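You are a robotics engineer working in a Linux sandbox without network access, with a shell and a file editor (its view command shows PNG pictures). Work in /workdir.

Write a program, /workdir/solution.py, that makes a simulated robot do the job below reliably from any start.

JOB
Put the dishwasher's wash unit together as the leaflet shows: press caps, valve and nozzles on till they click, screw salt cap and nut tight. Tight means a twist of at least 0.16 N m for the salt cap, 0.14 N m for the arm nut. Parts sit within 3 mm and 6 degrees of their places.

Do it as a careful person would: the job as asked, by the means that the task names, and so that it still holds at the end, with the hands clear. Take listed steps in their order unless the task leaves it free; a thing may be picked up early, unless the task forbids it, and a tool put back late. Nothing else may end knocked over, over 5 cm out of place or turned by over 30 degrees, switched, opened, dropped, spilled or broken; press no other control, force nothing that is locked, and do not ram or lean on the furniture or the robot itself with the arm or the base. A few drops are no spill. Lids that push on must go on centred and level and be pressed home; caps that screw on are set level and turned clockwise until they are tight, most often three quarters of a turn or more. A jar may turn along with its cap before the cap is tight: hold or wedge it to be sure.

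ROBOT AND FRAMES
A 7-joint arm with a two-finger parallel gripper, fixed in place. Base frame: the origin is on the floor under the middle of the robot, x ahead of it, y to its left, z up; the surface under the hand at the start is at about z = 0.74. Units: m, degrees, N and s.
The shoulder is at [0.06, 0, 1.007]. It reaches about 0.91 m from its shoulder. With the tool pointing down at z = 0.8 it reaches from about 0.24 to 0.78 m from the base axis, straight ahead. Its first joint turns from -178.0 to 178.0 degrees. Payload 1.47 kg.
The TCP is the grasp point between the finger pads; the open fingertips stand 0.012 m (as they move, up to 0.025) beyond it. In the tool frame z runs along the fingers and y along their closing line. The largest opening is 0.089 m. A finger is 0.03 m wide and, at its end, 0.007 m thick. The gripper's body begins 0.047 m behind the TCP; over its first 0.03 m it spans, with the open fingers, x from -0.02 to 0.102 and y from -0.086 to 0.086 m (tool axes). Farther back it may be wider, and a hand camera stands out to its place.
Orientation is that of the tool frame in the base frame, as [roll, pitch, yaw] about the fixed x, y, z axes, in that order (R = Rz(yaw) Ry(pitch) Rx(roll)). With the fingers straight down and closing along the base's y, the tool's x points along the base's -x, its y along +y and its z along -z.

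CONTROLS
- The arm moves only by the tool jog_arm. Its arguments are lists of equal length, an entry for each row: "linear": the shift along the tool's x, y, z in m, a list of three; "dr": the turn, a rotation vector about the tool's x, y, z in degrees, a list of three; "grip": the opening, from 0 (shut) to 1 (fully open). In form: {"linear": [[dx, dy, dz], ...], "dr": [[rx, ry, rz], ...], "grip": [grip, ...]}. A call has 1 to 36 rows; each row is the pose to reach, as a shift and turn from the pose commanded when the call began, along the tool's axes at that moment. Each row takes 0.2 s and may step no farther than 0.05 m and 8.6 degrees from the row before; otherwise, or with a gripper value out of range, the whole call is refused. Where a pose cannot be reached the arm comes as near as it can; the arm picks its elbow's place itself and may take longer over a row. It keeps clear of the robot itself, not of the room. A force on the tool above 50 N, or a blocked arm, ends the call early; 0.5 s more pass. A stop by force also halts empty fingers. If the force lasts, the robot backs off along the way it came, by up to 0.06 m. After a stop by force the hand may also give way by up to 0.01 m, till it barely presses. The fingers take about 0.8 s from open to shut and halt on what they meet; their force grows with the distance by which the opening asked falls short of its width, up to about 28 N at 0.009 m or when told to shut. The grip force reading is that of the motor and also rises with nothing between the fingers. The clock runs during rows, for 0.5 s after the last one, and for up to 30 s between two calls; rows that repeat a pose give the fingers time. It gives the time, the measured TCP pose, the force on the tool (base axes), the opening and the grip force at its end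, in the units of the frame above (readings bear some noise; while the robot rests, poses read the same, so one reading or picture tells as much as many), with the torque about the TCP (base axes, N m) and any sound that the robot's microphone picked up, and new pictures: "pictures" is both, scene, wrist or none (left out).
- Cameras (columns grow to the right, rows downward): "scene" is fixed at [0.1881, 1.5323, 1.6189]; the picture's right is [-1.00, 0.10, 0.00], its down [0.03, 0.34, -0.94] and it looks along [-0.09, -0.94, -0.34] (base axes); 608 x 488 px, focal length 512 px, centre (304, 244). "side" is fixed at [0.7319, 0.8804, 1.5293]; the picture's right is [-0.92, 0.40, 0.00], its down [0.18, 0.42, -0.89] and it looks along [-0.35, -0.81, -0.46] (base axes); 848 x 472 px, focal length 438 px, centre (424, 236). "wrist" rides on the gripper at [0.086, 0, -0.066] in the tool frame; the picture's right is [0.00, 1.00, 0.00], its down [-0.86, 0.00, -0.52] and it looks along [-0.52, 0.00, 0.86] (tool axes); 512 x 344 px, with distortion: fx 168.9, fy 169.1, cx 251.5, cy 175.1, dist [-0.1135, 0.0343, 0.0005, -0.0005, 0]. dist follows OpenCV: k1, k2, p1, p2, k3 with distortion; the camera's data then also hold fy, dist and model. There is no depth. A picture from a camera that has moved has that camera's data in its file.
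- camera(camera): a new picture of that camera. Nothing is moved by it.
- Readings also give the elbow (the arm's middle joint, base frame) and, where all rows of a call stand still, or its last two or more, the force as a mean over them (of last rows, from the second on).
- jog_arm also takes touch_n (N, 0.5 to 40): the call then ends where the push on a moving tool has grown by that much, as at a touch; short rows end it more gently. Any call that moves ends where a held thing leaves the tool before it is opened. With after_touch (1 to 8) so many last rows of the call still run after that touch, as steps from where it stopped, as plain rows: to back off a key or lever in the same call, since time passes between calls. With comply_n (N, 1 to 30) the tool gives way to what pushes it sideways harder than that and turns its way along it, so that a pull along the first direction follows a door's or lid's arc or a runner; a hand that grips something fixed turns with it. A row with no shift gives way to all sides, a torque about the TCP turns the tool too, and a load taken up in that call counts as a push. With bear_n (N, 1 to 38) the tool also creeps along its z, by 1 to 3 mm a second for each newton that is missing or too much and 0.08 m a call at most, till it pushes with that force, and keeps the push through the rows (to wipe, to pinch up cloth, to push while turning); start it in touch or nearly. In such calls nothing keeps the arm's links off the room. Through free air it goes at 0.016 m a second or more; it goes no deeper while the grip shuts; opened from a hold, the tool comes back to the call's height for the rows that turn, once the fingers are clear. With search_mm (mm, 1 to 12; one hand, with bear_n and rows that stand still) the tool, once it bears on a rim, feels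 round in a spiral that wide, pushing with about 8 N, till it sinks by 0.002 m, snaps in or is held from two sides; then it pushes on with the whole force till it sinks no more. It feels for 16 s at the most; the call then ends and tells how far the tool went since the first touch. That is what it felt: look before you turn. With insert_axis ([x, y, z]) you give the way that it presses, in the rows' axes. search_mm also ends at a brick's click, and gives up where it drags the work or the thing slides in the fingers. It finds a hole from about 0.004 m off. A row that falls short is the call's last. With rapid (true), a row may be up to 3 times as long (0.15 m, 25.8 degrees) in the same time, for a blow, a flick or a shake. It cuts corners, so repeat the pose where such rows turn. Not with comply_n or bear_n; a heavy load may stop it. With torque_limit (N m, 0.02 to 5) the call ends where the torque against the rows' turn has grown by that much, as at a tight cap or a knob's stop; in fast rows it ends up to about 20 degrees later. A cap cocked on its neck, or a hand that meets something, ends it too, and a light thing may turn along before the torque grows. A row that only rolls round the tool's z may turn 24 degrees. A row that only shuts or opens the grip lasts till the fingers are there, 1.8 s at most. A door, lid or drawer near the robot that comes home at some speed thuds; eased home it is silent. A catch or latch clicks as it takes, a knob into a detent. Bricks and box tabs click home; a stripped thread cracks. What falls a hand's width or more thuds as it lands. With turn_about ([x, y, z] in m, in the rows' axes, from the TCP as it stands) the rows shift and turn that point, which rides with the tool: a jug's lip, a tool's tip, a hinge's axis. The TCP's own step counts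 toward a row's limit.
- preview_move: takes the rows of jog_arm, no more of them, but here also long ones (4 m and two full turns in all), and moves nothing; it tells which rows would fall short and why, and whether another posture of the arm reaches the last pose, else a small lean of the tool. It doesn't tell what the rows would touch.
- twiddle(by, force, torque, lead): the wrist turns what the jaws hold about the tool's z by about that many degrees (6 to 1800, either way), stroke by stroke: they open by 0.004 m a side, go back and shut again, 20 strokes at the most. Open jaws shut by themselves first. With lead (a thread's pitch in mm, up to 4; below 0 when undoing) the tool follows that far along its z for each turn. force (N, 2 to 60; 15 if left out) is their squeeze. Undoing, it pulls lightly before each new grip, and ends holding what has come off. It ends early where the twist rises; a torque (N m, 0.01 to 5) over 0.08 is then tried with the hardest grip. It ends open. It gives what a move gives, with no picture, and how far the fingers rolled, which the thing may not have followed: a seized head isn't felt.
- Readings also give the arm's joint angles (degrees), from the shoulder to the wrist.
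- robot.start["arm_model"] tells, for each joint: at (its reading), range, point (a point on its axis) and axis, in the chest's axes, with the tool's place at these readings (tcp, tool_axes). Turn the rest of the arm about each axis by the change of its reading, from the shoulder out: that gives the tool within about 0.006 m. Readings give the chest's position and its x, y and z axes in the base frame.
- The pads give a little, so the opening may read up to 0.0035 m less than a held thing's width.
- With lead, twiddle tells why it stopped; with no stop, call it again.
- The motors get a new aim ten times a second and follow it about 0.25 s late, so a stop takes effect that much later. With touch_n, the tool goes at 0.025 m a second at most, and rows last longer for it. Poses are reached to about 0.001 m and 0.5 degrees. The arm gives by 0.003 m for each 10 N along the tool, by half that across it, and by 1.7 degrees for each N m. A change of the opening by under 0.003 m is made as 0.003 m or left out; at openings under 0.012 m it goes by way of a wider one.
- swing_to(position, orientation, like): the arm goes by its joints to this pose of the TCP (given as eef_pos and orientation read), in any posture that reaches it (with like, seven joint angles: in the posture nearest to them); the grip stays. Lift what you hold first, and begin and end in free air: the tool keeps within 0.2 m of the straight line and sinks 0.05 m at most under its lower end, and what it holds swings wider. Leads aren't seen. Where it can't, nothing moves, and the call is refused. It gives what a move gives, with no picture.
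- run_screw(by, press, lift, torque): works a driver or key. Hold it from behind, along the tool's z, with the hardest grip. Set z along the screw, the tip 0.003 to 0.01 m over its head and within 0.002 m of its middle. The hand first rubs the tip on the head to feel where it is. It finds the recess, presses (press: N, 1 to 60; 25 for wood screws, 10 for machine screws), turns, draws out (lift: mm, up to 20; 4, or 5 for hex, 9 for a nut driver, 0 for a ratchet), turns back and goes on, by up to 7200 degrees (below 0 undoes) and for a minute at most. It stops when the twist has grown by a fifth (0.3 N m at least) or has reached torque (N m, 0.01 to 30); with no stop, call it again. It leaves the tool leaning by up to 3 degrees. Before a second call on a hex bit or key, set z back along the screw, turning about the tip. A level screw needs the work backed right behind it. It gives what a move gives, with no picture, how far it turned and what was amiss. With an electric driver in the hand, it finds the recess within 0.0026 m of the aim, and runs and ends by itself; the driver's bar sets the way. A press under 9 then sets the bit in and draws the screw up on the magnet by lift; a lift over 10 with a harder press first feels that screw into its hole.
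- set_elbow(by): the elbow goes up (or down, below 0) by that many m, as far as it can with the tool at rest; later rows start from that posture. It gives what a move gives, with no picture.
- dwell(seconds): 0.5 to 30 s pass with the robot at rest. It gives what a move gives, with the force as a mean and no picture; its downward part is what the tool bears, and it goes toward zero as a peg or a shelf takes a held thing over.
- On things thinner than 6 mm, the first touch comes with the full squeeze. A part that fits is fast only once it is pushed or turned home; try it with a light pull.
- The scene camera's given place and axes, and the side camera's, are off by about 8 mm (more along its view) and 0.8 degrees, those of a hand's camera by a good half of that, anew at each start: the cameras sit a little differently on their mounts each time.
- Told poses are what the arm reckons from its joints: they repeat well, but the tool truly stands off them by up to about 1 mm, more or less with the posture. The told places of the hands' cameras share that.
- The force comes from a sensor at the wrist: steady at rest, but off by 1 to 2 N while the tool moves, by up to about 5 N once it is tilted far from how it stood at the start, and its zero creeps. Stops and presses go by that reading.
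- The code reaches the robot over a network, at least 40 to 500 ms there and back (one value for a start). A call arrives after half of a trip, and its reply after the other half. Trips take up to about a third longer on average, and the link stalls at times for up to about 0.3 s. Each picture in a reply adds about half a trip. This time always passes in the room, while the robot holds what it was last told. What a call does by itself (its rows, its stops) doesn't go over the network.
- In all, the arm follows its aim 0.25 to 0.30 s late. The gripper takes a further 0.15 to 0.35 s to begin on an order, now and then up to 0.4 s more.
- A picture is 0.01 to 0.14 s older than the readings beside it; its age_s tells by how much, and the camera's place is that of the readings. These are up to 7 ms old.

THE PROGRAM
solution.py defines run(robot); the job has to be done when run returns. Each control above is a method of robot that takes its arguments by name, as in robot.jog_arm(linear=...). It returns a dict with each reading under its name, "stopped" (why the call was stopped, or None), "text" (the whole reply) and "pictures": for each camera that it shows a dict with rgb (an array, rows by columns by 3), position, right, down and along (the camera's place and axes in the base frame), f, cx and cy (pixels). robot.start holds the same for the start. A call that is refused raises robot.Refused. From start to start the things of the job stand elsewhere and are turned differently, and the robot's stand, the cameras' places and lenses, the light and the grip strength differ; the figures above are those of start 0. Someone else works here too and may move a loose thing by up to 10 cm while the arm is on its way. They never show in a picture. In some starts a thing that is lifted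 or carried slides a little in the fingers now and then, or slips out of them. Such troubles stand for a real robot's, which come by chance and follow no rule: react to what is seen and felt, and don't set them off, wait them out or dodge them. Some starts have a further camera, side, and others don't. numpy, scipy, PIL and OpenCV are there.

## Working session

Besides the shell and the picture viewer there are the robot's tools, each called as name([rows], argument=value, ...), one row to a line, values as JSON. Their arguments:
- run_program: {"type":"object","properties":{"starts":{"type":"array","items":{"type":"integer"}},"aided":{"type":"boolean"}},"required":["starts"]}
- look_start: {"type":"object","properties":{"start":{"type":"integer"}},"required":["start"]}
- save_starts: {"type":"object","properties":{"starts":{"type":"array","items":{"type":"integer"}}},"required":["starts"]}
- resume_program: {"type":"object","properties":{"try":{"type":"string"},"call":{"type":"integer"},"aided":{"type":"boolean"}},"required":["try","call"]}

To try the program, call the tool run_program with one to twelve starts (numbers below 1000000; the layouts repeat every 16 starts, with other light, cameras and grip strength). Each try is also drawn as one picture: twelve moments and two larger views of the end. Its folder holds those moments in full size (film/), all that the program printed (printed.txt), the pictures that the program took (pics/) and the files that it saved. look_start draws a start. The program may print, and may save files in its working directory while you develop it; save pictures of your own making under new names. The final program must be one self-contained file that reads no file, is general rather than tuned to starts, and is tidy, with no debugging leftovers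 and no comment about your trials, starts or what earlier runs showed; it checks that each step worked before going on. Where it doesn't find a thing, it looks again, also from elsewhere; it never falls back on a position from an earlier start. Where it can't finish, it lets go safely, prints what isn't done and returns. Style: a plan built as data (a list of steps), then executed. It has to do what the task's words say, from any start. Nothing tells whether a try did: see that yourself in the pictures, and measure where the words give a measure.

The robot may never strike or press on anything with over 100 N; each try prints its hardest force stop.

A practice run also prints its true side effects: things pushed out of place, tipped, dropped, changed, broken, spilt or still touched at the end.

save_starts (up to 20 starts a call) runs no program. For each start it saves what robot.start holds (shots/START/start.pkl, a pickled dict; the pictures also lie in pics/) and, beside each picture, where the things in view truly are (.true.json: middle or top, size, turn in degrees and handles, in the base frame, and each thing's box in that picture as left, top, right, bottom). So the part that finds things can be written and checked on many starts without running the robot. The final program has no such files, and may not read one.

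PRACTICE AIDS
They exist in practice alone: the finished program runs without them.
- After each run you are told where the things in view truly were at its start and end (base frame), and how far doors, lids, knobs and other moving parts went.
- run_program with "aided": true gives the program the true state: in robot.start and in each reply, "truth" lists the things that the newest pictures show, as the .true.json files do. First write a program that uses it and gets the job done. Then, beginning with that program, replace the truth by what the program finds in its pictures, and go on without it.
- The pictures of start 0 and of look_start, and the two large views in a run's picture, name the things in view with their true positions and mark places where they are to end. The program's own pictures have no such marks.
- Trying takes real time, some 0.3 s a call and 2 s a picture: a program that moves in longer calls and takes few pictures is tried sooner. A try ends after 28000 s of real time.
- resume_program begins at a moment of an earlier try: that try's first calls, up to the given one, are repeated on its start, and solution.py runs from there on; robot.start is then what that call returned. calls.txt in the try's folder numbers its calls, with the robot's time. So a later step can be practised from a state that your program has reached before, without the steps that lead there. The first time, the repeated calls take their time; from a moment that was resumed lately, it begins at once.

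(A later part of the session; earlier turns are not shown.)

```bash
cd /workdir && cat src/30_arm.py src/40_bench.py
```

```text
# ------------------------------------------------------------------------------------------------------- the arm

class Trouble(Exception):
    """A step did not go as it should; it may be tried again."""


class Hopeless(Trouble):
    """A step cannot be done without force."""


def tool_axes(facing, tilt=0.0):
    """The fingers point down and lean by the tilt toward the camera's side, which has the heading facing."""
    return turn(UP, facing) @ np.diag([1.0, -1.0, -1.0]) @ turn([0, 1, 0], tilt)


def facing_of(pose):
    return heading(pose.R[:, 1]) + 90


def wrist_turn(pose):
    return wrap(facing_of(pose) - azimuth(pose.p))


def overreach(pose):
    """How much too far the wrist joint would be from the shoulder."""
    axis = pose.R[:, 2]
    wrist = pose.p - 0.247 * axis - SHOULDER
    along = wrist @ axis
    return np.hypot(along, np.linalg.norm(wrist - along * axis) - 0.076) - 0.640


def within_reach(pose):
    return overreach(pose) <= 0 and apart(pose.p, SHOULDER) > 0.22 and abs(wrist_turn(pose)) <= 152


def drawn_in(pose):
    """The pose, moved toward the robot as far as the arm's reach demands."""
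    for _ in range(8):
        pose = pose.moved(-max(overreach(pose), 0) * level(azimuth(pose.p)))
    return pose


def give(point):
    """How far the aim has to lead the tool for each newton of downward push; the arm yields upward and outward."""
    return -(0.00028 + 0.0014 * apart(point, SHOULDER) ** 2) * UP - 0.00024 * level(azimuth(point))


def arc(start, goal):
    """Poses on a way round the robot that never takes the wrist through its end stop."""
    def numbers(pose):
        lean = Rotation.from_matrix(tool_axes(facing_of(pose)).T @ pose.R).as_rotvec()
        return np.array([wrap(azimuth(pose.p) - azimuth(start.p)), apart(pose.p, SHOULDER), pose.p[2],
                         wrist_turn(pose), *lean])

    first, last = numbers(start), numbers(goal)
    swing, _, _, roll, *lean = last - first
    spin = np.hypot(swing + roll, np.degrees(np.linalg.norm(lean)))
    count = int(max(np.linalg.norm(goal.p - start.p) / 0.038, spin / 8.2, abs(roll) / 10)) + 1
    poses = []
    for swing, radius, z, roll, *lean in np.linspace(first, last, count + 1)[1:]:
        bearing = azimuth(start.p) + swing
        poses.append(Pose(at_height(SHOULDER + radius * level(bearing), z),
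                          tool_axes(bearing + roll) @ Rotation.from_rotvec(lean).as_matrix()))
    return poses


def twist_between(a, b):
    """The shift (m) and the turn (degrees) from pose a to pose b, in a's axes."""
    return a.local(b.p), Rotation.from_matrix(a.R.T @ b.R).as_rotvec(degrees=True)


def steps_between(a, b, stride, spin_stride):
    shift, spin = twist_between(a, b)
    return int(np.ceil(max(np.linalg.norm(shift) / stride, np.linalg.norm(spin) / spin_stride, 1e-6)))


def line(start, goal, stride=0.02, spin_stride=8.0):
    """Poses on the straight way from start to goal."""
    shift, spin = twist_between(start, goal)
    count = steps_between(start, goal, stride, spin_stride)
    return [start @ Pose(k * shift, turn(spin, k)) for k in np.arange(1, count + 1) / count]


def upward(pose, height, stride=0.015):
    """Poses on the way straight up, as far as the arm's reach allows."""
    return [drawn_in(pose) for pose in line(pose, pose.moved(height * UP), stride)]


def hand_shape(*openings):
    """The fingers at these openings, their links, the gripper's body with its camera, and the wrist; tool frame."""
    fingers = []
    for opening in set(openings):
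        tip, inner = fingertip(opening) / MM, opening / 2 / MM
        fingers += [block(width, thickness, z0, z1, 0, side * (inner + thickness / 2)) for side in (1, -1)
                    for width, thickness, z0, z1 in ((30, 8, tip - 16, tip), (30, 14, tip - 36, tip - 16),
                                                     (42, 34, -47, tip - 36))]
    return Shape(blocks=(*fingers, block(126, 176, -77, -45, 41), block(160, 180, -130, -77, 38),
                         block(90, 90, -205, -130), block(140, 140, -330, -205)))


class Arm:
    """The robot's controls in terms of poses in the base frame."""

    def __init__(self, robot):
        self.robot = robot
        self.reply = robot.start
        self.grip = 1.0
        self.clicks = 0
        self.aim = self.pose
        self.settle()

    @property
    def pose(self):
        return tool_pose(self.reply)

    @property
    def opening(self):
        return self.reply["grip_width"]

    @property
    def force(self):
        return np.array(self.reply.get("mean force", self.reply["wrist_force"])) - self.unloaded[0]

    @property
    def twist(self):
        """The torque that resists a clockwise turn."""
        return self.reply["wrist_torque"][2] - self.unloaded[1]

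    @property
    def contorted(self):
        """Whether the elbow has wandered far to one side."""
        return abs(self.reply["joint angles"][2]) > 70

    def settle(self):
        """At rest in free air: brings the aim to the measured pose, but for the joints' play, and zeroes the loads."""
        shift, spin = twist_between(self.pose, self.aim)
        self.aim = self.pose @ Pose(np.clip(0.4 * shift, -0.0003, 0.0003), turn(np.clip(0.4 * spin, -0.1, 0.1), 1))
        self.unloaded = (np.array(self.reply.get("mean force", self.reply["wrist_force"]), float),
                         self.reply["wrist_torque"][2])

    def order(self, control, **arguments):
        try:
            self.reply = control(**arguments)
        except self.robot.Refused as refusal:
            raise Trouble(f"the robot refused a move ({refusal})")
        self.clicks += bool(re.search(r"heard:.*(snap|click)", self.reply["text"]))

    def follow(self, poses, opening=None, **options):
        """Goes through the poses, a row each; returns why it was stopped, or None."""
        if opening is not None:
            self.grip = float(np.clip(opening / FULL_OPENING, 0, 1))
        poses = [pose for a, b in zip([self.aim, *poses], poses) for pose in line(a, b, 0.048, 8.5)]
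        for first in range(0, len(poses), 36):
            rows = poses[first:first + 36]
            shifts, spins = zip(*(twist_between(self.aim, pose) for pose in rows))
            self.order(self.robot.jog_arm, linear=np.array(shifts).tolist(), dr=np.array(spins).tolist(),
                       grip=[self.grip] * len(rows), **options)
            stop = self.reply["stopped"]
            self.aim = self.aim_after(stop, [self.aim, *rows]) if stop else rows[-1]
            if stop and "left the tool" in stop:
                raise Trouble("the part slipped out of the fingers")
            if stop:
                return stop

    def aim_after(self, stop, rows):
        """A touch leaves the commanded pose on the line of its row; other stops leave it at the measured pose."""
        row = re.search(r"row (\d+).*on the row's line", stop)
        if not row:
            return self.pose
        a, b = rows[int(row[1]) - 1], rows[int(row[1])]
        way = unit(b.p - a.p)
        return Pose(a.p + way * ((self.pose.p - a.p) @ way), self.pose.R)

    def move(self, poses, opening=None, exact=True):
        """Goes through the poses in free air and comes to rest."""
        stop = self.follow(poses + poses[-1:], opening)
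        shift, spin = twist_between(self.aim, self.pose)
        self.settle()
        if stop or exact and (np.linalg.norm(shift) > 0.007 or np.linalg.norm(spin) > 2.5):
            raise Trouble(f"the arm did not get there ({stop or 'it fell short'})")

    def touch(self, goal, stride, force=3):
        """Goes straight toward the goal; tells whether something was met on the way."""
        return bool(self.follow(line(self.aim, goal, stride), touch_n=force))

    def bear(self, push):
        """Bears down with about this force, and eases what pushes sideways."""
        goal = self.aim.moved((push - self.force[2]) * give(self.aim.p) + 0.00015 * self.force * (1, 1, 0))
        return self.follow(line(self.aim, goal, 0.002) + [goal] * 2)

    def set_opening(self, opening):
        self.follow([self.aim], opening)

    def retreat(self):
        """Rises high over the table and swings to the plain posture: elbow up, wrist in the middle of its range."""
        self.follow(upward(self.aim, 1.12 - self.aim.p[2], 0.035))
        bearing = float(np.clip(azimuth(self.pose.p), -150, 150))
        position = at_height(SHOULDER + 0.4 * level(bearing), 1.12)
        orientation = Rotation.from_matrix(tool_axes(bearing)).as_euler("xyz", degrees=True)
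        self.order(self.robot.swing_to, position=position.tolist(), orientation=orientation.tolist(),
                   like=[bearing, 0, 0, 100, 0, 80, 0])
        self.aim = self.pose
        self.settle()

    def shoot(self):
        """The latest readings with a new picture of the hand camera."""
        return {**self.reply, "pictures": self.robot.camera(camera="wrist")["pictures"]}


# ------------------------------------------------------------------------------------------- what is on the table

@dataclass(eq=False)
class Part:
    """A part: its body, or where it was last while it is missing; the step that fitted it; how far it is screwed on;
    whether it has been lost since it was last known which of its ends is which; and what the fingers felt round it."""
    name: str
    body: Body = None
    last_seen: np.ndarray = None
    step: Step = None
    turned: float = 0
    doubtful: bool = False
    felt: tuple = ()

    @property
    def kind(self):
        return KINDS[self.name]

    @property
    def middle(self):
        return self.body.pose(self.kind.top / 2 * MM * UP)

    @property
    def top(self):
        return self.middle + (self.kind.radius if on_its_side(self.body.pose) else self.kind.top / 2 * MM) * UP

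    @property
    def toppled(self):
        return self.body.pose.lean > 45

    def body_at(self, pose):
        return Body(self.kind.rests[min(round(pose.lean / 90), len(self.kind.rests) - 1)][0], pose)

    def put(self, pose):
        if self.felt and apart(pose.p, self.last_seen) > 0.004:
            self.felt = ()
        self.body, self.last_seen = self.body_at(pose), pose.p

    def strike(self):
        self.body, self.step, self.doubtful = None, None, True


@dataclass(frozen=True, eq=False)
class Grasp:
    """The tool's pose in the part's frame, the fingers' opening, and the tool's tilt as a toppled part lands."""
    tool: Pose
    width: float
    landing: float = 0


def grasp_of(kind, side, tilt, shift, hold):
    """A grasp with the camera to this side of the part; the fingers' middle misses the part's axis by the shift."""
    width = kind.widths[side % 180 // 90] * MM
    axes = tool_axes(side, tilt)
    tips = level(side) * shift + UP * (kind.top - hold + 15 * np.sin(np.radians(tilt))) * MM
    return Grasp(Pose(tips - fingertip(width) * axes[:, 2], axes), width)


def over_deck(point, height):
    """The point at this height (mm) over the deck."""
    return at_height(point, TABLE_Z + (DECK + height) * MM)


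class Bench:
    """The things on the table as far as they are known, and the room that they leave for the hand.

    Decoys are places where a part seemed to be but could not be taken."""

    def __init__(self):
        self.base = self.leaflet = None
        self.trays, self.decoys = [], []
        self.parts = [Part(step.part) for step in PLAN if step.at]

    def part(self, name):
        return next(part for part in self.parts if part.name == name)

    def fitted(self):
        return [part for part in self.parts if part.step]

    def loose(self):
        return [part for part in self.parts if not part.step]

    def fixtures(self):
        return [body for body in (self.base, self.leaflet, *self.trays) if body] + [part.body for part in self.fitted()]

    def bodies(self, without=None):
        bodies = self.fixtures() + [part.body for part in self.loose() if part.body]
        return [body for body in bodies if not without or body is not without.body]

    def on_base(self, point):
        return (abs(self.base.pose.local(point)[:2]) < np.array(BASE_SIZE) * MM / 2).all()

    def floor_at(self, point):
        on_tray = any((abs(tray.pose.local(point)[:2]) / MM < np.array(TRAY_SIZE) / 2 + 4).all() for tray in self.trays)
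        return TABLE_Z + (DECK if self.on_base(point) else on_tray * TRAY_FLOOR) * MM

    def move_base(self, pose):
        """Records the base's new pose; the parts on it go along."""
        pose = standing(at_height(pose.p, TABLE_Z), pose.yaw)
        for part in self.parts:
            if part.body and self.on_base(part.body.pose.p):
                part.put(pose @ self.base.pose.inverse() @ part.body.pose)
        self.base.pose = pose

    def seat(self, step):
        """The pose in which the step's part is to end."""
        frame = self.part(step.on).body.pose if step.on else self.base.pose
        return standing(over_deck(frame(np.array([*step.at, 0]) * MM), step.home), frame.yaw)

    def astride_rim(self, part):
        """Whether the part stands across a tray's rim."""
        beyond = [(abs(tray.pose.local(part.middle)[:2]) - np.array(TRAY_SIZE) * MM / 2).max() for tray in self.trays]
        return not part.toppled and min(abs(distance + 0.0015) for distance in beyond) < 0.007

    def tray_spots(self):
        """Points on the trays' floors that are well within reach."""
        spots = [at_height(tray.pose(np.array([x, y, 0]) * MM), TABLE_Z + TRAY_FLOOR * MM)
                 for tray in self.trays for x in range(-120, 121, 20) for y in range(-90, 91, 20)]
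        return [spot for spot in spots if 0.36 < apart(spot, SHOULDER) < 0.68]

    def free_spot(self, part):
        """A pose on a tray, near the part, where there is room all round it."""
        others = self.room(part).points
        options = [(10 * apart(spot, part.middle), standing(spot, part.body.pose.yaw)) for spot in self.tray_spots()]
        spot = best_of(options, lambda spot: Body(part.kind.shape, spot).gap_to(others), enough=0.025, least=0.008)
        if spot is None:
            raise Trouble("there is no free spot on the trays")
        return spot

    def room(self, without=None):
        return Room([*self.bodies(without), *(without.felt if without else ())])


class Room:
    """Tells how far the hand stays from some bodies."""

    def __init__(self, bodies):
        self.points = np.vstack([np.zeros((0, 3))] + [body.skin for body in bodies])

    def clearance(self, tool, hand, load=None):
        """The gap that the hand leaves at this pose; the load is a body in the tool's frame."""
        offsets = self.points - tool.p
        aside = np.linalg.norm(offsets[:, :2] + 0.15 * tool.R[:2, 2], axis=1)
        near = (offsets[:, 2] > -0.09) & (aside < 0.2 + np.maximum(offsets[:, 2], 0))
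        local = offsets[near] @ tool.R
        gap = hand.distance(local).min(initial=0.05)
        return min(gap, load.gap_to(local)) if load else gap

    def shaft(self, tool, hand, rise):
        """The gap that the hand leaves on its way straight down to this pose."""
        return min(self.clearance(tool.moved(k * rise * UP), hand) for k in (0, 0.3, 0.6, 1))

    def route(self, start, goal, hand, load=None):
        """Rows from start to goal: up, round the robot as low as is safe, and down."""
        wanted = min(0.015, self.clearance(start, hand, load), self.clearance(goal, hand, load)) - 0.001
        lowest = max(start.p[2], goal.p[2], 0.86 if apart(start.p, goal.p) > 0.12 else 0)
        best = (-np.inf, None)
        for inward in (0, 0.06, 0.12):
            for height in lowest + np.array([0, 0.02, 0.04, 0.07, 0.11]):
                corners = [drawn_in(Pose(at_height(pose.p, height), pose.R)).moved(-inward * level(azimuth(pose.p)))
                           for pose in (start, goal)]
                rows = [pose for a, b in zip([start, *corners], [*corners, goal])
                        for pose in arc(a, b)]
                rows = [drawn_in(pose) for pose in rows[:-1]] + [goal]
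                gap = min(self.clearance(pose, hand, load) for pose in rows)
                if gap >= wanted:
                    return rows
                best = max(best, (gap, rows), key=lambda entry: entry[0])
        if best[0] < min(wanted, 0.002):
            raise Trouble("there is no free way for the hand")
        return best[1]


def best_of(options, gap_of, enough=0.005, least=0.0008):
    """Of (cost, option) pairs, the option that best weighs its cost (mm) against its gap; None if none has room."""
    best, best_worth = None, -np.inf
    for cost, option in sorted(options, key=lambda entry: entry[0]):
        if enough / MM - cost <= best_worth:
            break
        gap = gap_of(option)
        if gap >= least and min(gap, enough) / MM - cost > best_worth:
            best, best_worth = option, min(gap, enough) / MM - cost
    return best
```

```bash
cd /workdir && cat src/60_handling.py
```

```text
# -------------------------------------------------------------------------------------------------------- handling

PLAY = 0.009
TILTS = (0, 5, 10, 15, 20, 26, 32, 40)
SHIFTS = (0, 5, -5, 9, -9)
SHALLOW = 6
TIPPED = 65


def turns_of(kind, pose):
    """The poses in which the part looks the same as in this one."""
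    if kind.shape.period:
        return [pose, pose @ standing((0, 0, 0), 180)]
    return [standing(pose.p, azimuth(pose.p) + roll) for roll in range(-150, 151, 15)]


def grasps_of(kind, tilt, hold):
    """The grasps with this tilt, each with its cost."""
    sides = [0] if not kind.shape.period else range(0, 360, 180 // len(kind.widths))
    shifts = [0] if kind.shape.period else SHIFTS
    return [(abs(shift) / 3 + side % 180 / 90, grasp_of(kind, side, tilt, shift * MM, hold))
            for side in sides for shift in shifts]


def tipping_grasps(part):
    """Grasps, each with its cost, in which tilting the hand tips a toppled part over by a quarter turn.

    The side on which it is to land stands out beyond the fingers' edge. Lying, its top faces the camera's side."""
    pose, width, height = part.body.pose, 2 * part.kind.radius, part.kind.top * MM
    if on_its_side(pose):
        length, tall, gripped = height, width, part.middle - 0.0045 * UP
        facings = [(0, heading(pose.R[:, 2]))]
    else:
        length, tall, gripped = width, height, part.top - min(0.016, 0.7 * height) * UP
        facings = [(abs(roll) / 100, azimuth(pose.p) + roll) for roll in range(-150, 151, 30)]
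    grasps = []
    for cost, facing in facings:
        for tilt in (-20, -12, -5, 0, 6, 12, 20):
            axes = tool_axes(facing, tilt)
            tips = gripped + max(0.018 - length / 2, 0) * axes[:, 0]
            topples = 90 - TIPPED + tilt < np.degrees(np.arctan2(tall, length)) - 6
            if topples and tips[2] - 0.015 * abs(axes[2, 0]) > part.body.lowest + 0.001:
                tool = Pose(tips - fingertip(width) * axes[:, 2], axes)
                grasps.append((cost + abs(tilt + 12) / 4, Grasp(pose.inverse() @ tool, width, TIPPED)))
    return grasps


def shifting_grasps(part):
    """Grasps, each with its cost, in which a toppled part is taken out of a tight place and set down as it lay."""
    pose, width, floor = part.body.pose, 2 * part.kind.radius / MM, part.body.lowest
    tall, length = (width, part.kind.top) if on_its_side(pose) else (part.kind.top, width)
    frame = pose.inverse() @ standing(at_height(part.middle, floor), heading(pose.R[:, 2]))
    box = replace(part.kind, top=tall, widths=(width, length))
    grasps = [(15 + abs(shift) / 3 + tilt / 5, tilt, grasp_of(box, side, tilt, shift * MM, tall / 2 + 4))
              for side in range(0, 360, 90) for tilt in TILTS[::2] for shift in SHIFTS]
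    return [(cost, Grasp(frame @ grasp.tool, grasp.width, tilt)) for cost, tilt, grasp in grasps]


def stance(room, poses, grasp, liked=0):
    """Of these poses of a part, one that leaves the hand room, with the wrist turned about as liked; or None."""
    hand = hand_shape(grasp.width + PLAY)
    options = [(abs(wrist_turn(pose @ grasp.tool) - liked) / 150, pose) for pose in poses
               if within_reach(pose @ grasp.tool) and within_reach((pose @ grasp.tool).moved(0.025 * UP))]
    return best_of(options, lambda pose: room.shaft(pose @ grasp.tool, hand, 0.04))


class Handler(Looker):
    """Takes parts up, carries them and puts them down. The load is the held part's body in the tool's frame."""

    in_work = grasp = as_gripped = None

    @property
    def load_pose(self):
        return self.arm.pose @ self.load.pose

    def tool_for(self, pose):
        """The tool's pose that puts the held part in this one."""
        return pose @ self.load.pose.inverse()

    def plan_grasp(self, part, place, tilts, hold):
        """A grasp that suits the part both where it is and at the place: (its pose, the grasp), or None.

        A toppled part gets a grasp that serves to right it."""
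        kind, room = part.kind, self.bench.room(part)
        if part.toppled:
            grasps, places = tipping_grasps(part) + shifting_grasps(part), [[part.body.pose]]
        else:
            grasps = [(cost + tilt / 5, grasp) for tilt in tilts for cost, grasp in grasps_of(kind, tilt, hold)]
            places = [[part.body.pose] if kind.shape.period else turns_of(kind, part.body.pose), turns_of(kind, place)]

        def gap(grasp):
            poses = [stance(room, poses, grasp) for poses in places]
            hand = hand_shape(grasp.width + PLAY)
            return min(room.shaft(pose @ grasp.tool, hand, 0.04) if pose else -1 for pose in poses)

        grasp = best_of(grasps, gap)
        return grasp and (stance(room, places[0], grasp), grasp)

    def pick(self, part, place, tilts, hold):
        """Takes hold of the part so that it can be set at the place; tells whether any grasp suits."""
        self.in_work = part
        for _ in range(5):
            self.find(part)
            if part.doubtful and not part.kind.shape.period:
                self.examine(part)
            plan, before = self.plan_grasp(part, place, tilts, hold), part.body.pose
            if not plan:
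                return False
            pose, grasp = plan
            if self.look_at(part, facing_of(pose @ grasp.tool)) and apart(before.p, part.body.pose.p) < 0.003:
                pose = part.body.pose @ before.inverse() @ pose
                if self.reach_over(part, pose @ grasp.tool, grasp.width + PLAY):
                    if self.close_on(part, pose, grasp):
                        return True
                    break
        if part.body and apart(part.middle, place.p) > 0.005:
            self.bench.decoys.append(part.middle)
            part.strike()
        raise Trouble(f"the {part.name} is not where it seemed to be")

    def feel_down(self, part, rows, force):
        """Lowers the open fingers toward the part; what they meet on the way is noted as an obstacle."""
        if self.arm.follow(rows, touch_n=force):
            tip, aside = fingertip(self.arm.opening) / MM, self.arm.opening / 2 / MM + 4
            under_tips = Shape(blocks=tuple(block(16, 6, tip, tip + 3, 0, y) for y in (-aside, aside)))
            part.felt += (Body(under_tips, self.arm.pose),)
            raise Trouble(f"the fingers met something by the {part.name}")

    def reach_over(self, part, tool, opening):
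        """Brings the open fingers just over the part; tells whether it still stands there."""
        high = drawn_in(tool.moved(0.05 * UP))
        low = drawn_in(Pose(at_height(tool.p, part.top[2] + 0.032), tool.R))
        self.arm.move(self.way_to(high, opening=opening), opening)
        self.feel_down(part, line(high, low, 0.005) + [low] * 2, 6)
        self.arm.settle()
        body, match = locate(part.body, self.picture(), self.bench.bodies(part))
        log('   hover', (body.pose.p - part.body.pose.p) * 1e3, round(match, 2))  #dev
        return match > STILL_THERE and apart(body.pose.p, part.body.pose.p) < 0.003

    def close_on(self, part, pose, grasp):
        """Lowers the fingers round the part and shuts them; tells whether they hold it."""
        arm, tool = self.arm, pose @ grasp.tool
        self.feel_down(part, line(arm.aim, tool, 0.004), 4)
        arm.set_opening(0)
        if abs(arm.opening - grasp.width) > 0.003:
            log('   closed at', arm.opening * 1e3, 'for', grasp.width * 1e3)  #dev
            return False
        planned, pitch = grasp.tool.inverse(), twist_between(tool, arm.pose)[1][1]
        x, _, z = arm.pose.local(pose.p)
        in_hand = Pose(np.array([x, planned.p[1], z]), turn([0, 1, 0], -pitch) @ planned.R)
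        log('   in hand', arm.pose.local(pose.p) * 1e3, 'roll', round(wrist_turn(tool)), 'tilt', round(180 - tool.lean))  #dev
        self.held, self.grasp, self.load = part, grasp, Body(part.kind.shape, in_hand)
        self.as_gripped = self.picture()
        if self.bench.astride_rim(part):
            self.try_lift()
        return True

    def try_lift(self):
        """Lifts the held part by a little; if its tray comes along, sets both down again and lets go."""
        arm, start, name = self.arm, self.arm.aim, self.held.name
        arm.follow(line(start, start.moved(0.006 * UP), 0.002) + [start.moved(0.006 * UP)] * 3)
        log('   trial lift', arm.force)  #dev
        if arm.force[2] < -1.3:
            arm.follow(line(arm.aim, start, 0.002) + [start])
            self.let_go()
            raise Hopeless(f"a {name} is stuck fast on its tray's rim")

    def holds(self):
        return self.held and abs(self.arm.opening - self.grasp.width) < 0.004

    def watch_load(self):
        """Makes sure that the held part sits in the fingers as it was gripped; returns the picture."""
        picture = self.picture()
        if not self.holds() or has_slid(self.load, self.as_gripped, picture):
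            raise Trouble(f"the {self.held.name} has slid in the fingers")
        return picture

    def carry_over(self, pose, height):
        """Carries the held part to this height over the pose."""
        lift = upward(self.arm.aim, 0.04)
        self.arm.move(lift + self.way_to(drawn_in(self.tool_for(pose).moved(height * UP)), lift[-1]))

    def draw_clear(self):
        """Draws the held part up out of what guides it; tells whether it came under a light pull."""
        arm, room = self.arm, self.bench.room(self.held)
        for height in np.arange(0, 0.1, 0.005):
            if Body(self.load.shape, self.load_pose.moved(height * UP)).gap_to(room.points) > 0.002:
                break
        self.unload()
        came = not height or not arm.follow(upward(arm.aim, height, 0.002), touch_n=5)
        if came:
            self.held.turned = 0
        return came

    def unload(self):
        for _ in range(4):
            if abs(self.arm.force[2]) > 1.5 or np.linalg.norm(self.arm.force) > 2.5:
                self.arm.bear(0.1 * self.arm.force[2])

    def let_go(self):
        """Opens the fingers; the part is recorded where it was held."""
        self.unload()
        self.held.put(standing(self.load_pose.p, self.load_pose.yaw))
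        self.held = self.load = None
        self.arm.set_opening(self.grasp.width + PLAY)
        self.arm.settle()

    def rise(self, height=0.045):
        self.arm.move(upward(self.arm.aim, height), exact=False)

    def landing_spot(self):
        """A pose in which the held part touches a tray's floor with the hand tilted to one side for landing, or None.

        If it lands on its side, its top does not point toward the robot."""
        room, hand, options = self.bench.room(self.held), hand_shape(self.grasp.width + PLAY), []
        for spot in self.bench.tray_spots():
            for roll in (*range(-130, -39, 15), *range(40, 131, 15)):
                tool = Pose(spot, tool_axes(azimuth(spot) + roll, self.grasp.landing))
                body = Body(self.load.shape, tool @ self.load.pose)
                tool = tool.moved(spot - at_height(body.skin.mean(0), body.lowest))
                inward = on_its_side(body.pose) and abs(wrap(heading(body.pose.R[:, 2]) - azimuth(spot))) > 110
                if overreach(tool) < -0.02 and apart(tool([0, 0, -0.25]), SHOULDER) > 0.33 and not inward:
                    options.append((10 * apart(spot, self.held.middle) + abs(abs(roll) - 90) / 30, tool))

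        def gap(tool):
            around = Body(self.load.shape, tool @ self.load.pose).gap_to(room.points)
            return min(room.shaft(tool, hand, 0.08), around - 0.005) if around > 0.008 else -1

        tool = best_of(options, gap, enough=0.012, least=0.003)
        return tool and tool @ self.load.pose

    def put_down(self):
        """Sets the held part on a free spot; where something has come to stand there, on another."""
        arm, bench, part, toppled = self.arm, self.bench, self.held, self.held.toppled
        for _ in range(3):
            if toppled:
                spot = self.landing_spot()
            else:
                spot = stance(bench.room(part), turns_of(part.kind, bench.free_spot(part)), self.grasp)
            if not spot:
                break
            self.carry_over(spot, 0.06)
            near, deep = (self.tool_for(spot).moved(height * UP) for height in (0.006, -0.012))
            arm.follow(line(arm.aim, near, 0.005) + line(near, deep, 0.0012), touch_n=3)
            if self.load_pose.p[2] < spot.p[2] + 0.008:
                log('   set down', (self.load_pose.p - spot.p) * 1e3, arm.force, arm.reply['joint angles'])  #dev
                self.let_go()
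                part.put(standing(at_height(part.body.pose.p, spot.p[2]), part.body.pose.yaw))
                self.rise(0.06)
                if toppled:
                    part.strike()
                    arm.retreat()
                return
            self.rise()
            self.look_again(spot.p)
        raise Trouble(f"there is no room to put the {part.name} down")

    def shift(self, part):
        """Sets the part down where the hand can take it as it likes; tells whether it could be taken."""
        kind, spot = part.kind, self.bench.free_spot(part)
        deep = min(kind.top - 4, kind.hold + 6 * (len(kind.shape.outlined) < 2))
        if not (self.pick(part, spot, TILTS, deep) or self.pick(part, spot, TILTS[:2], SHALLOW)):
            return False
        self.put_down()
        return True

    def make_room(self, part):
        """Shifts the part, or else one of its neighbours."""
        near = [other for other in self.bench.loose()
                if other.body and apart(other.top, part.top) < 0.15 and not self.bench.astride_rim(other)]
        near.sort(key=lambda other: (other is not part, other.body.gap_to(part.body.skin)))
        if not any(other.body and self.shift(other) for other in near[:4]):
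            raise Trouble(f"the {part.name} cannot be reached")

    def free_hand(self):
        """Whatever has happened: leaves the hand empty and clear of things."""
        if self.holds():
            try:
                if self.draw_clear():
                    return self.put_down()
            except Trouble:
                if self.holds():
                    self.arm.touch(Pose(at_height(self.arm.aim.p, TABLE_Z), self.arm.aim.R), 0.003)
        if self.holds():
            self.let_go()
        elif self.held:
            self.held.put(self.load_pose)
            self.held.strike()
            self.held = self.load = None
        self.arm.set_opening(self.arm.opening + PLAY * (self.arm.grip == 0))
        self.rise()
```

```bash
cd /workdir && cat src/70_fitting.py
```

```text
# --------------------------------------------------------------------------------------------------------- fitting

ATTEMPTS = 6
STIRS = ((0.8, 4), (1.4, 3.5), (0.7, 6), (2.0, 3.5), (2.6, 3.5), (0.7, 10))
PUSHES = (11, 17, 23, 29, 35, 41)


class Fitter(Handler):
    """Carries out the plan's steps: sets parts on their seats and makes them fast."""

    @property
    def height(self):
        """The height of the held part's foot over the deck, in mm."""
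        return (self.load_pose.p[2] - TABLE_Z) / MM - DECK

    def seat_poses(self, part, step, grasp):
        """The part's poses on its seat over which the arm can also hover."""
        hover = (max(step.entry, step.over) + 13 - step.home) * MM * UP
        return [pose for pose in turns_of(part.kind, self.bench.seat(step))
                if within_reach((pose @ grasp.tool).moved(hover))]

    def seat_tilts(self, part, step):
        """The least tilts of the tool at which the part can be set on its seat."""
        room = self.bench.room(part)
        for index, tilt in enumerate(TILTS):
            if any(stance(room, self.seat_poses(part, step, grasp), grasp)
                   for _, grasp in grasps_of(part.kind, tilt, part.kind.hold)):
                return TILTS[index:index + 1 + (index > 0)]
        raise Trouble(f"the seat of the {part.name} cannot be reached")

    def choose(self, step):
        """Of the loose parts that suit the step: one that is on its seat already, or else the one with most room."""
        bench = self.bench

        def worth(part):
            if not part.body:
                return -1
            on_seat = apart(part.top, bench.seat(step).p) < 0.005
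            gap = part.body.gap_to(bench.room(part).points)
            return gap + on_seat - 0.5 * part.toppled - 2 * bench.astride_rim(part)

        return max((part for part in bench.loose() if part.name == step.part), key=worth)

    def fetch(self, part, step):
        """Takes hold of the part in a grasp that suits its seat; tells whether it is caught on that seat already."""
        for _ in range(7):
            if not self.pick(part, self.bench.seat(step), self.seat_tilts(part, step), part.kind.hold):
                self.make_room(part)
            elif part.toppled:
                self.put_down()
            elif apart(part.top, self.bench.seat(step).p) > 0.005:
                return False
            elif self.draw_clear():
                self.put_down()
            else:
                return True
        raise Trouble(f"the {part.name} cannot be taken")

    def hover(self, step):
        """Holds the part over its seat and looks at both; returns the seat as it shows, turned as suits the hand."""
        bench, part = self.bench, self.held
        for _ in range(3):
            place = bench.seat(step).p
            inward = wrap(heading(bench.base.pose.p - place) - azimuth(place))
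            liked = 150 if step.pitch else inward if step.on else 0
            seat = stance(bench.room(part), self.seat_poses(part, step, self.grasp), self.grasp, liked)
            if not seat:
                raise Trouble(f"there is no room to fit the {part.name}")
            self.carry_over(seat, (max(step.entry, step.over) + 12 - step.home) * MM)
            if not self.track_base(self.watch_load()):
                raise Trouble("the base is not where it was")
            seen = bench.seat(step)
            if apart(seen.p, seat.p) < 0.005:
                return standing(seen.p, seat.yaw + wrap(seen.yaw - seat.yaw, 180) * bool(part.kind.shape.period))
        raise Trouble(f"the seat of the {part.name} does not stay in its place")

    def set_on(self, step):
        """Fetches the step's part and brings it to rest on its seat, still held; returns it."""
        part = self.in_work = self.choose(step)
        caught = self.fetch(part, step)
        if step.rest < step.entry:
            self.work_in(step, self.load_pose if caught else self.descend(step, self.hover(step)))
        elif not caught:
            self.plug_in(step)
        return part

    def descend(self, step, seat):
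        """Lines the part up over its guide, coming from the side both times to even out the joints' play; lowers it."""
        above = self.tool_for(Pose(over_deck(seat.p, step.entry + 2.5), seat.R))
        centred = Pose(at_height(above.p, self.arm.aim.p[2]), above.R)
        rows = [above.moved(0.0015 * level(azimuth(above.p) + 90))] * 2 + [above] * 2
        self.arm.move([centred] + line(centred, rows[0]) + rows[1:3])
        log('   over', (self.load_pose.p - seat.p)[:2] * 1e3, round(self.height, 1))  #dev
        self.lower(step, rows)
        log('   down', (self.load_pose.p - seat.p)[:2] * 1e3, round(self.height, 1), 'F', self.arm.force)  #dev
        return seat

    def lower(self, step, rows):
        """After these rows, lowers the part till it meets something: slowly at its entry and at its rest."""
        rows = list(rows)
        for height, stride in ((step.entry - 2.5, 0.0008), (step.rest + 3, 0.0045), (step.rest - 9, 0.0012)):
            drop = (rows[-1] @ self.load.pose).p[2] - over_deck(rows[-1].p, height)[2]
            rows += line(rows[-1], rows[-1].moved(-drop * UP), stride) if drop > 0 else []
        if not self.arm.follow(rows, touch_n=3):
            raise Trouble(f"the {self.held.name} met no seat")

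    def work_in(self, step, seat):
        """Where the part catches on its way to its rest, stirs it under a light push till it goes on."""
        lowest, stirs = step.entry, list(STIRS)
        if self.height > step.rest + 1.2:
            self.watch_load()
        while self.height > step.rest + 1.2:
            if self.height < lowest - 0.7:
                seat, lowest, stirs = Pose(self.load_pose.p, seat.R), self.height, list(STIRS)
            if not stirs:
                raise Trouble(f"the {step.part} does not go onto its seat")
            before = self.height
            self.stir(seat, *stirs.pop(0))
            log('   stirred', len(STIRS) - len(stirs), (self.load_pose.p - self.bench.seat(step).p)[:2] * 1e3, round(self.height, 1), 'F', self.arm.force)  #dev
            if step.rest + 1.2 < self.height < before - 0.7:
                self.arm.bear(1)
                self.lower(step, [self.arm.aim])
                log('   lowered', (self.load_pose.p - self.bench.seat(step).p)[:2] * 1e3, round(self.height, 1), 'F', self.arm.force)  #dev

    def stir(self, seat, radius, push):
        """Bears on the part and moves it round the seat's middle by this radius (mm), twisting it to and fro."""
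        arm, room, hand = self.arm, self.bench.room(self.held), hand_shape(self.grasp.width)
        middle = at_height(seat.p, self.load_pose.p[2])
        tool = self.tool_for(Pose(middle, seat.R))
        clear = all(within_reach(pose) and room.clearance(pose, hand) > 0.001
                    for pose in (tool.turned(UP, twist, middle) for twist in (-10, 10)))
        twist = 10 if clear and not self.load.shape.period else 1.2
        rows = [tool.turned(UP, twist * np.sin(k * np.pi / 4), middle)
                .moved(push * give(middle) + radius * MM * min(1, k / 4, (20 - k) / 3) * level(30 * k))
                for k in range(21)]
        arm.follow(line(arm.aim, rows[0], 0.002) + rows[:1])
        arm.follow(rows[1:], touch_n=6)

    def plug_in(self, step):
        """Brings the part into the mouth of its push fit and pushes it in as far as the fingers' hold allows.

        The spray arm rocks and spins at the lightest touch. So a nozzle comes down beside its spigot's middle,
        bears on the spigot till the arm is steady, and only then slides along the arm into line."""
        arm, bench = self.arm, self.bench
        for _ in range(3):
            seat = self.hover(step)
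            outward = level(heading(seat.p - bench.base.pose.p)) * bool(step.on)
            self.descend(step, seat.moved(0.004 * outward))
            arm.bear(4)
            self.note(step, 'loaded')  #dev
            for _ in range(3):
                aside = (self.load_pose.p - seat.p) @ outward
                if aside > 0.0011:
                    goal = arm.aim.moved(-(aside + 0.0003) * outward)
                    arm.follow(line(arm.aim, goal, 0.0007) + [goal])
                    self.note(step, 'slid')  #dev
            arm.bear(4)
            if self.track_base(self.picture()) and apart(self.load_pose.p, bench.seat(step).p) < 0.003:
                if self.push_in(step):
                    return
            self.note(step, 'missed')  #dev
            self.draw_clear()
        raise Trouble(f"the {step.part} does not go onto its seat")

    def push_in(self, step):
        """Pushes on the held part by degrees; tells whether it has sunk into its fit by more than the seat yields."""
        arm, clicks, height, force = self.arm, self.arm.clicks, self.height, self.arm.force[2]
        yielding = 0.03 + 0.15 * (step.at[0] / 109) ** 2 * bool(step.on)
        self.note(step, 'begin')  #dev
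        for _ in range(8):
            arm.bear(arm.force[2] + (8 if arm.force[2] < 6 else 5))
            sunk = height - self.height - yielding * (arm.force[2] - force)
            self.note(step, f'push({sunk:.1f})')  #dev
            if arm.clicks > clicks or sunk > 4.2:
                return True
            if arm.force[2] > 24 or arm.force[2] > 9 and sunk < 0.55:
                break
        return sunk > 2

    def leave(self, part, step):
        """Records the part as fitted, takes the hand away and looks at the result."""
        part.put(self.bench.seat(step))
        part.step = step
        self.rise()
        self.check(part)

    def lay(self, step):
        part = self.set_on(step)
        self.let_go()
        self.leave(part, step)

    def press(self, step):
        clicks = self.arm.clicks
        part = self.set_on(step)
        self.let_go()
        if self.arm.clicks == clicks:
            self.press_home(part, step)
        self.leave(part, step)

    def press_home(self, part, step):
        """Presses on the part's top with the shut fingers, harder and harder, till it clicks."""
        arm, clicks, axes = self.arm, self.arm.clicks, self.arm.aim.R
        to_lower_edge = 0.013 * axes[:, 0] * (axes[2, 0] > 0.03)
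        tips = Pose(part.kind.top * MM * UP + to_lower_edge - fingertip(0) * axes[:, 2], axes)
        clear = (step.rest - step.home + 6) * MM * UP
        arm.move(line(arm.aim, tips.moved(over_deck(part.top, step.home) + clear)))
        picture = self.picture()
        if not self.track_base(picture):
            raise Trouble("the base is not where it was")
        seat = self.bench.seat(step)
        entered = Body(part.kind.shape, seat.moved(0.7 * (step.rest - step.home) * MM * UP))
        log('   entered', round(locate(entered, picture, (), rise=0.002)[1], 2))  #dev
        if locate(entered, picture, (), rise=0.002)[1] < 0.58:
            part.strike()
            raise Trouble(f"the {part.name} has come off its seat")
        on_top = tips.moved(seat.p)
        log('   press aim', (on_top.p + clear - arm.aim.p) * 1e3)  #dev
        arm.set_opening(0)
        arm.move(line(arm.aim, on_top.moved(clear)))
        if not arm.touch(on_top.moved(-0.008 * UP), 0.0015):
            raise Trouble(f"the {part.name} is not on its seat")
        log('   top met', (arm.pose.p - on_top.p) * 1e3)  #dev
        at_home = arm.pose.p[2] < on_top.p[2] + 0.0007
        for push in PUSHES:
            if arm.clicks == clicks:
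                arm.bear(push)
                log('   press', push, 'F', arm.force, 'at', (arm.pose.p - on_top.p) * 1e3)  #dev
        arm.bear(0)
        if arm.clicks == clicks and not at_home:
            raise Trouble(f"the {part.name} does not click home")

    def screw(self, step):
        part = self.set_on(step)
        needed = 360 * (step.rest - step.home) / step.pitch
        if not self.wind(step, needed + 720 - part.turned):
            raise Trouble(f"the {part.name} does not take its thread")
        if part.turned < needed / 2:
            self.wind(step, -part.turned - 60)
            raise Trouble(f"the {part.name} is cocked on its thread")
        self.tighten(step)
        self.let_go()
        self.leave(part, step)

    def sweep(self, start, axis, stride, most):
        """Rows that turn the hand about the upright axis, clockwise by the stride each, as far as there is room."""
        room, hand, rows = self.bench.room(self.held), hand_shape(self.grasp.width + PLAY), []
        while len(rows) < min(35, most / abs(stride)):
            pose = start.turned(UP, -stride * (len(rows) + 1), axis)
            wound_up = wrist_turn(pose) * np.sign(stride) < -140
            if wound_up or not within_reach(pose) or room.clearance(pose, hand) < 0.002:
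                break
            rows.append(pose)
        return rows

    def regrip(self, axis, stride, most):
        """Opens the fingers, turns the hand about the held part's axis, and shuts them again."""
        arm = self.arm
        free = self.tool_for(standing(axis, self.load_pose.yaw))
        arm.follow([free])
        arm.set_opening(self.grasp.width + PLAY)
        arm.move([free] + self.sweep(free, axis, stride, most))
        arm.set_opening(0)
        if not self.holds():
            raise Trouble(f"the {self.held.name} has left its seat")

    def wind(self, step, degrees):
        """Turns the held part clockwise along its thread, stroke by stroke; tells whether a rising twist ended it."""
        arm, part, stride = self.arm, self.held, 8 * np.sign(degrees)
        axis, goal, lead = self.load_pose.p, part.turned + degrees, -step.pitch * MM / 360 * UP
        for _ in range(40):
            began = self.tool_for(standing(axis, self.load_pose.yaw))
            rows = [pose.moved(2 * give(axis) + lead * stride * (k + 1))
                    for k, pose in enumerate(self.sweep(began, axis, stride, abs(goal - part.turned)))]
            stop = rows and arm.follow(rows, torque_limit=0.1 if degrees > 0 else 0.5)
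            turned = wrap(facing_of(began) - facing_of(arm.pose) - 20 * stride) + 20 * stride
            part.turned += turned
            axis = axis + lead * turned + 0.00012 * arm.force * (1, 1, 0)
            log('   stroke', len(rows), round(part.turned), 'F', arm.force, 'T', round(arm.twist, 3), 'axis', (axis - self.bench.seat(step).p) * 1e3, 'h', round(self.height, 1))  #dev
            if stop and degrees > 0 and max(self.nudge(axis) for _ in range(2)) > 0.1:
                return True
            if (goal - part.turned) * np.sign(degrees) < 8:
                break
            self.regrip(axis, -stride, abs(goal - part.turned) + 8)
        return False

    def nudge(self, axis):
        """Turns the held part on by a little; returns the twist that this takes."""
        self.arm.follow([self.arm.aim.turned(UP, -degrees, axis) for degrees in (1.2, 2.4, 2.4)])
        log('   nudge', 'F', self.arm.force, 'T', round(self.arm.twist, 3), round(facing_of(self.arm.pose), 1))  #dev
        return self.arm.twist

    def tighten(self, step):
        """Turns on till the twist, measured against that of the open hand, is safely over the step's torque."""
        arm, axis = self.arm, self.load_pose.p
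        for _ in range(4):
            for _ in range(10):
                if arm.twist < step.torque + 0.07:
                    self.nudge(axis)
            loaded = arm.twist
            self.unload()
            arm.set_opening(self.grasp.width + PLAY)
            log('   tight', round(loaded - arm.twist, 3))  #dev
            if loaded - arm.twist > step.torque + 0.04:
                return
            self.regrip(axis, -8, 32)
        raise Trouble(f"the {step.part} does not get tight")

    def align(self, step):
        """Turns the spray arm, which spins freely, till it lies along the base."""
        arm, bench, part = self.arm, self.bench, self.bench.part(step.part)
        for _ in range(4):
            hub = part.body.pose.p
            facing = azimuth(hub) + wrap(part.body.pose.yaw + 90 - azimuth(hub), 180)
            if not self.track_base(self.view_from(over_deck(hub, 190), facing=facing)):
                raise Trouble("the base is not where it was")
            askew = wrap(part.body.pose.yaw - bench.base.pose.yaw, 180)
            if abs(askew) < 0.8:
                return
            holds = [part.body.pose @ Pose(np.array([x, 0, 5]) * MM - fingertip(0.026) * axes[:, 2], axes)
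                     for x in (-93, 93, -61, 61) for axes in (tool_axes(0), tool_axes(180))]
            options = [(abs(wrist_turn(tool)) / 150 - apart(tool.p, hub) / 0.03, tool) for tool in holds
                       if all(within_reach(pose.moved(0.045 * UP)) for pose in (tool, tool.turned(UP, -askew, hub)))]
            room = Room([bench.base, *filter(None, [bench.leaflet])])
            tool = best_of(options, lambda tool: min(room.clearance(tool.turned(UP, -k * askew, hub), hand_shape(0.044))
                                                     for k in (0, 0.5, 1)))
            if not tool:
                raise Trouble("the spray arm cannot be reached")
            arm.move(self.way_to(tool.moved(0.045 * UP), opening=0.044), 0.044)
            if arm.touch(tool, 0.004, force=4):
                raise Trouble("the fingers met something beside the spray arm")
            arm.set_opening(0)
            angles = np.linspace(0, -askew, int(abs(askew) / 2) + 3)
            arm.follow([tool.turned(UP, angle, hub) for angle in angles], touch_n=8)
            arm.set_opening(0.044)
            self.rise()
            part.put(standing(hub, part.body.pose.yaw - askew))
        raise Trouble("the spray arm does not stay along the base")

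    def inspect(self, step):
        """Looks the finished unit over, and fits anew what has left its place."""
        bench, pictures = self.bench, self.look_over_base()
        for part in bench.fitted():
            blockers, own_step = bench.bodies(part), part.step
            if max(in_view(part.body, picture, blockers) for picture in pictures) > 0.6:
                score = judge(part.body, pictures, IN_PLACE, blockers)[1]
                log('   inspect', part.name, round(score, 2))  #dev
                if score < STILL_THERE:
                    try:
                        self.check(part)
                    except Trouble:
                        self.perform(own_step)
        self.arm.retreat()

    def perform(self, step):
        """Carries the step out; after a mishap, frees the hand, looks anew and tries again."""
        for attempt in range(ATTEMPTS):
            try:
                if attempt:
                    self.recover(step)
                elif self.arm.contorted:
                    self.arm.retreat()
                return getattr(self, step.action)(step)
            except Exception as trouble:
                log('   TROUBLE', trouble, '' if isinstance(trouble, Trouble) else __import__('traceback').format_exc())  #dev
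                if isinstance(trouble, Hopeless) or attempt == ATTEMPTS - 1:
                    raise

    def recover(self, step):
        """Frees the hand and looks at the unit and for the part in work, which may have dropped onto its seat."""
        bench, part = self.bench, self.in_work
        self.free_hand()
        if step.action == "survey":
            return
        self.arm.retreat()
        pictures = self.look_over_base()
        if part and not part.body and part.name == step.part:
            resting = Body(part.kind.shape, bench.seat(step).moved((step.rest - step.home) * MM * UP))
            score = judge(resting, pictures, IN_PLACE, bench.bodies())[1]
            log('   on seat', round(score, 2))  #dev
            if score > FOUND:
                return part.put(resting.pose)
        if part and part.last_seen is not None:
            self.look_again(part.last_seen)

    def stand_clear(self):
        """Lets go safely and takes the hand away; tells whether it could."""
        try:
            self.free_hand()
            self.arm.retreat()
        except Trouble as trouble:
            print(f"The hand could not be taken clear: {trouble}.")
            return False
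        return True


def run(robot):
    """Works through the plan. No step builds on a nozzle, so one that cannot be fitted is left out."""
    fitter, undone = Fitter(robot), []
    for index, step in enumerate(PLAN):
        log('=====', step, step.at)  #dev
        try:
            fitter.perform(step)
        except Exception as trouble:
            print(f"Could not {step}: {trouble}.")
            log('   GIVEN UP')  #dev
            if step.part not in ('', 'feed tower', 'bearing ring', 'spray arm', 'arm nut'): fitter.stand_clear(); undone.append(step); continue  #dev
            if not (fitter.stand_clear() and step.on):
                undone += PLAN[index:]
                break
            undone.append(step)
    print(f"Not done: {'; '.join(map(str, undone))}." if undone else "The wash unit is put together.")
```

```bash
cd /workdir && ls runs | tail -15; d=$(ls -d runs/*start57 | tail -1); grep -n 'TROUBLE\|FORCED\|set down\|=====' $d/log.txt | tail -30; cat dev/exp4.py; cat dev/rec.py
```

```text
015_start43
015_start44
015_start79
016_start48
016_start49
016_start50
016_start51
016_start52
016_start56
016_start57
016_start58
016_start59
016_start60
016_start61
016_start62
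1:===== survey the wash unit None
65:===== lay the salt strainer (96, 52)
80:   TROUBLE FORCED DROP salt strainer at [617.64 460.05 818.2 ] floor 740 
135:===== lay the float (30, 60)
150:   TROUBLE FORCED DROP float at [390.44 584.82 830.1 ] floor 740 
204:===== lay the drain rotor (-94, 52)
218:   set down [ 0.24 -0.17  0.19] [ 0.3 -0.1  0.5] [72.9, 38.5, 8.0, 97.1, -8.3, 35.1, 5.1]
245:===== screw the salt cap (96, 52)
316:===== press the float cap (30, 60)
330:   set down [ 0.03  0.66 -0.31] [0.42 0.44 0.35] [71.2, 46.1, 9.1, 85.8, -10.2, 38.8, 6.1]
347:   TROUBLE FORCED DROP float cap at [296.47 633.68 831.7 ] floor 740 
399:   set down [0.2  0.2  0.23] [0.  0.  0.7] [-16.2, 59.8, 39.4, 92.4, 58.6, 36.7, -130.5]
439:   set down [-0.73 -0.42 -0.08] [0.27 0.   0.66] [-18.9, 72.1, 47.0, 76.8, 26.7, 50.7, -114.6]
496:===== press the drain cover (-94, 52)
511:   TROUBLE FORCED DROP drain cover at [291.46 573.71 827.3 ] floor 740 
563:   set down [-0.49  0.25 -1.25] [-0.3 -0.4  0.4] [-11.2, 69.9, 30.7, 63.3, 34.3, 74.8, -121.5]
602:   set down [-0.48  0.05 -0.19] [0.07 0.04 0.77] [-19.3, 66.9, 39.8, 78.7, 37.0, 52.9, -120.0]
659:===== lay the fine filter (-88, -50)
684:===== press the check valve (-32, 60)
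727:===== lay the sump sieve (72, -52)
741:   set down [0.54 0.92 0.32] [-0.3  0.   0.5] [95.0, 40.6, -13.7, 103.2, -39.2, 12.2, 68.7]
776:===== lay the coarse filter (-88, -50)
791:   TROUBLE FORCED DROP coarse filter at [381.16 468.96 825.8 ] floor 780 
890:   TROUBLE there is no room to put the coarse filter down 
1016:   TROUBLE the coarse filter was not found 
1106:   TROUBLE the coarse filter was not found 


import os as _os, random as _random
class _Done(BaseException): pass
_start = int((re.findall(r'start(\d+)', _os.getcwd()) or [0])[-1]); _rng = _random.Random(_start)
_steps = [s for s in PLAN if s.at]
_first_half = _start % 16 >= 8
_skipped = PLAN[11:] if _first_half else _steps[:10]
_drops = _rng.sample(_steps[:10], 5) if _first_half else _rng.sample(_steps[10:14], 2) + _rng.sample(_steps[14:], 2)
_pending = [False]
_carry = Handler.carry_over
def _dropping(s, pose, height):
    if not _pending[0] or not s.bench.on_base(pose.p) and not apart(pose.p, s.bench.base.pose.p) < 0.15: return _carry(s, pose, height)
    _pending[0] = False
    lift = upward(s.arm.aim, 0.04)
    rows = lift + s.way_to(drawn_in(s.tool_for(pose).moved(height * UP)), lift[-1])
    k = _rng.randint(2, len(rows) - 2)
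    s.arm.follow(rows[:k]); s.arm.follow(rows[k:k + 2], s.grasp.width + 0.012); s.arm.set_opening(0)
    raise Trouble(f'FORCED DROP {s.held.name} at {s.load_pose.p * 1e3} floor {s.bench.floor_at(s.load_pose.p) * 1e3:.0f}')
Handler.carry_over = _dropping
_perform = Fitter.perform
def _with_drop(s, step):
    if step in _skipped: return
    _pending[0] = step in _drops
    if step in _drops: _drops.remove(step)
    _perform(s, step)
Fitter.perform = _with_drop
_order = Arm.order
def _capped(s, control, **k):
    if s.reply['time'] > 1650: log('   CAPPED'); raise _Done
    _order(s, control, **k)
Arm.order = _capped
_run0 = _run
def _run(robot):
    try: _run0(robot)
    except _Done: pass


import pickle as _pk, time as _time
np.set_printoptions(precision=2, suppress=True, linewidth=200)
_LOG = open('log.txt', 'w', buffering=1)
def log(*a): print(*a, file=_LOG)
class _Rec:
    def __init__(s, r):
        s._r = r; s.start = r.start; s.Refused = r.Refused; s.n = 0; s.pics = 0; s.last = r.start
    def __getattr__(s, name):
        f = getattr(s._r, name)
        def g(**kw):
            s.n += 1
            try: o = f(**kw)
            except s._r.Refused as e:
                log(f'  #{s.n} {name} REFUSED {e}'); raise
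            if name == 'camera':
                _pk.dump({**s.last, 'pictures': o['pictures']}, open(f'p{s.n:04d}.pkl', 'wb')); log(f'  #{s.n} picture'); return o
            if name == 'preview_move': return o
            s.last = o
            opts = {k: (np.round(v, 2).tolist() if not isinstance(v, str) else v) for k, v in kw.items() if k not in ('linear', 'dr', 'grip')}
            known = ('time', 'eef_pos', 'orientation', 'wrist_force', 'wrist_torque', 'grip_width', 'grip_force', 'joint angles', 'elbow', 'chest', 'joints allow', 'mean force')
            extra = [l for l in o['text'].split('\n') if l.strip() and not l.startswith(known)]
            log(f"  #{s.n} t{o['time']:.0f} {name[:7]} {len(kw.get('grip', []))} {opts or ''} p{np.round(np.array(o['eef_pos'])*1e3,1).tolist()} F{np.round(o['wrist_force'],1).tolist()} Tz{o['wrist_torque'][2]:.2f} w{o['grip_width']*1e3:.1f}/{o['grip_force']:.0f} j3,7 {o['joint angles'][2]:.0f},{o['joint angles'][6]:.0f}", *extra)
            return o
        return g
_run = run
def run(robot):
    t = _time.time(); r = _Rec(robot)
    try: _run(r)
    except Exception:
        import traceback; log(traceback.format_exc()); print(traceback.format_exc()[-600:])
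    log('real', round(_time.time() - t), 'cpu', round(_time.process_time()), 'calls', r.n)
```

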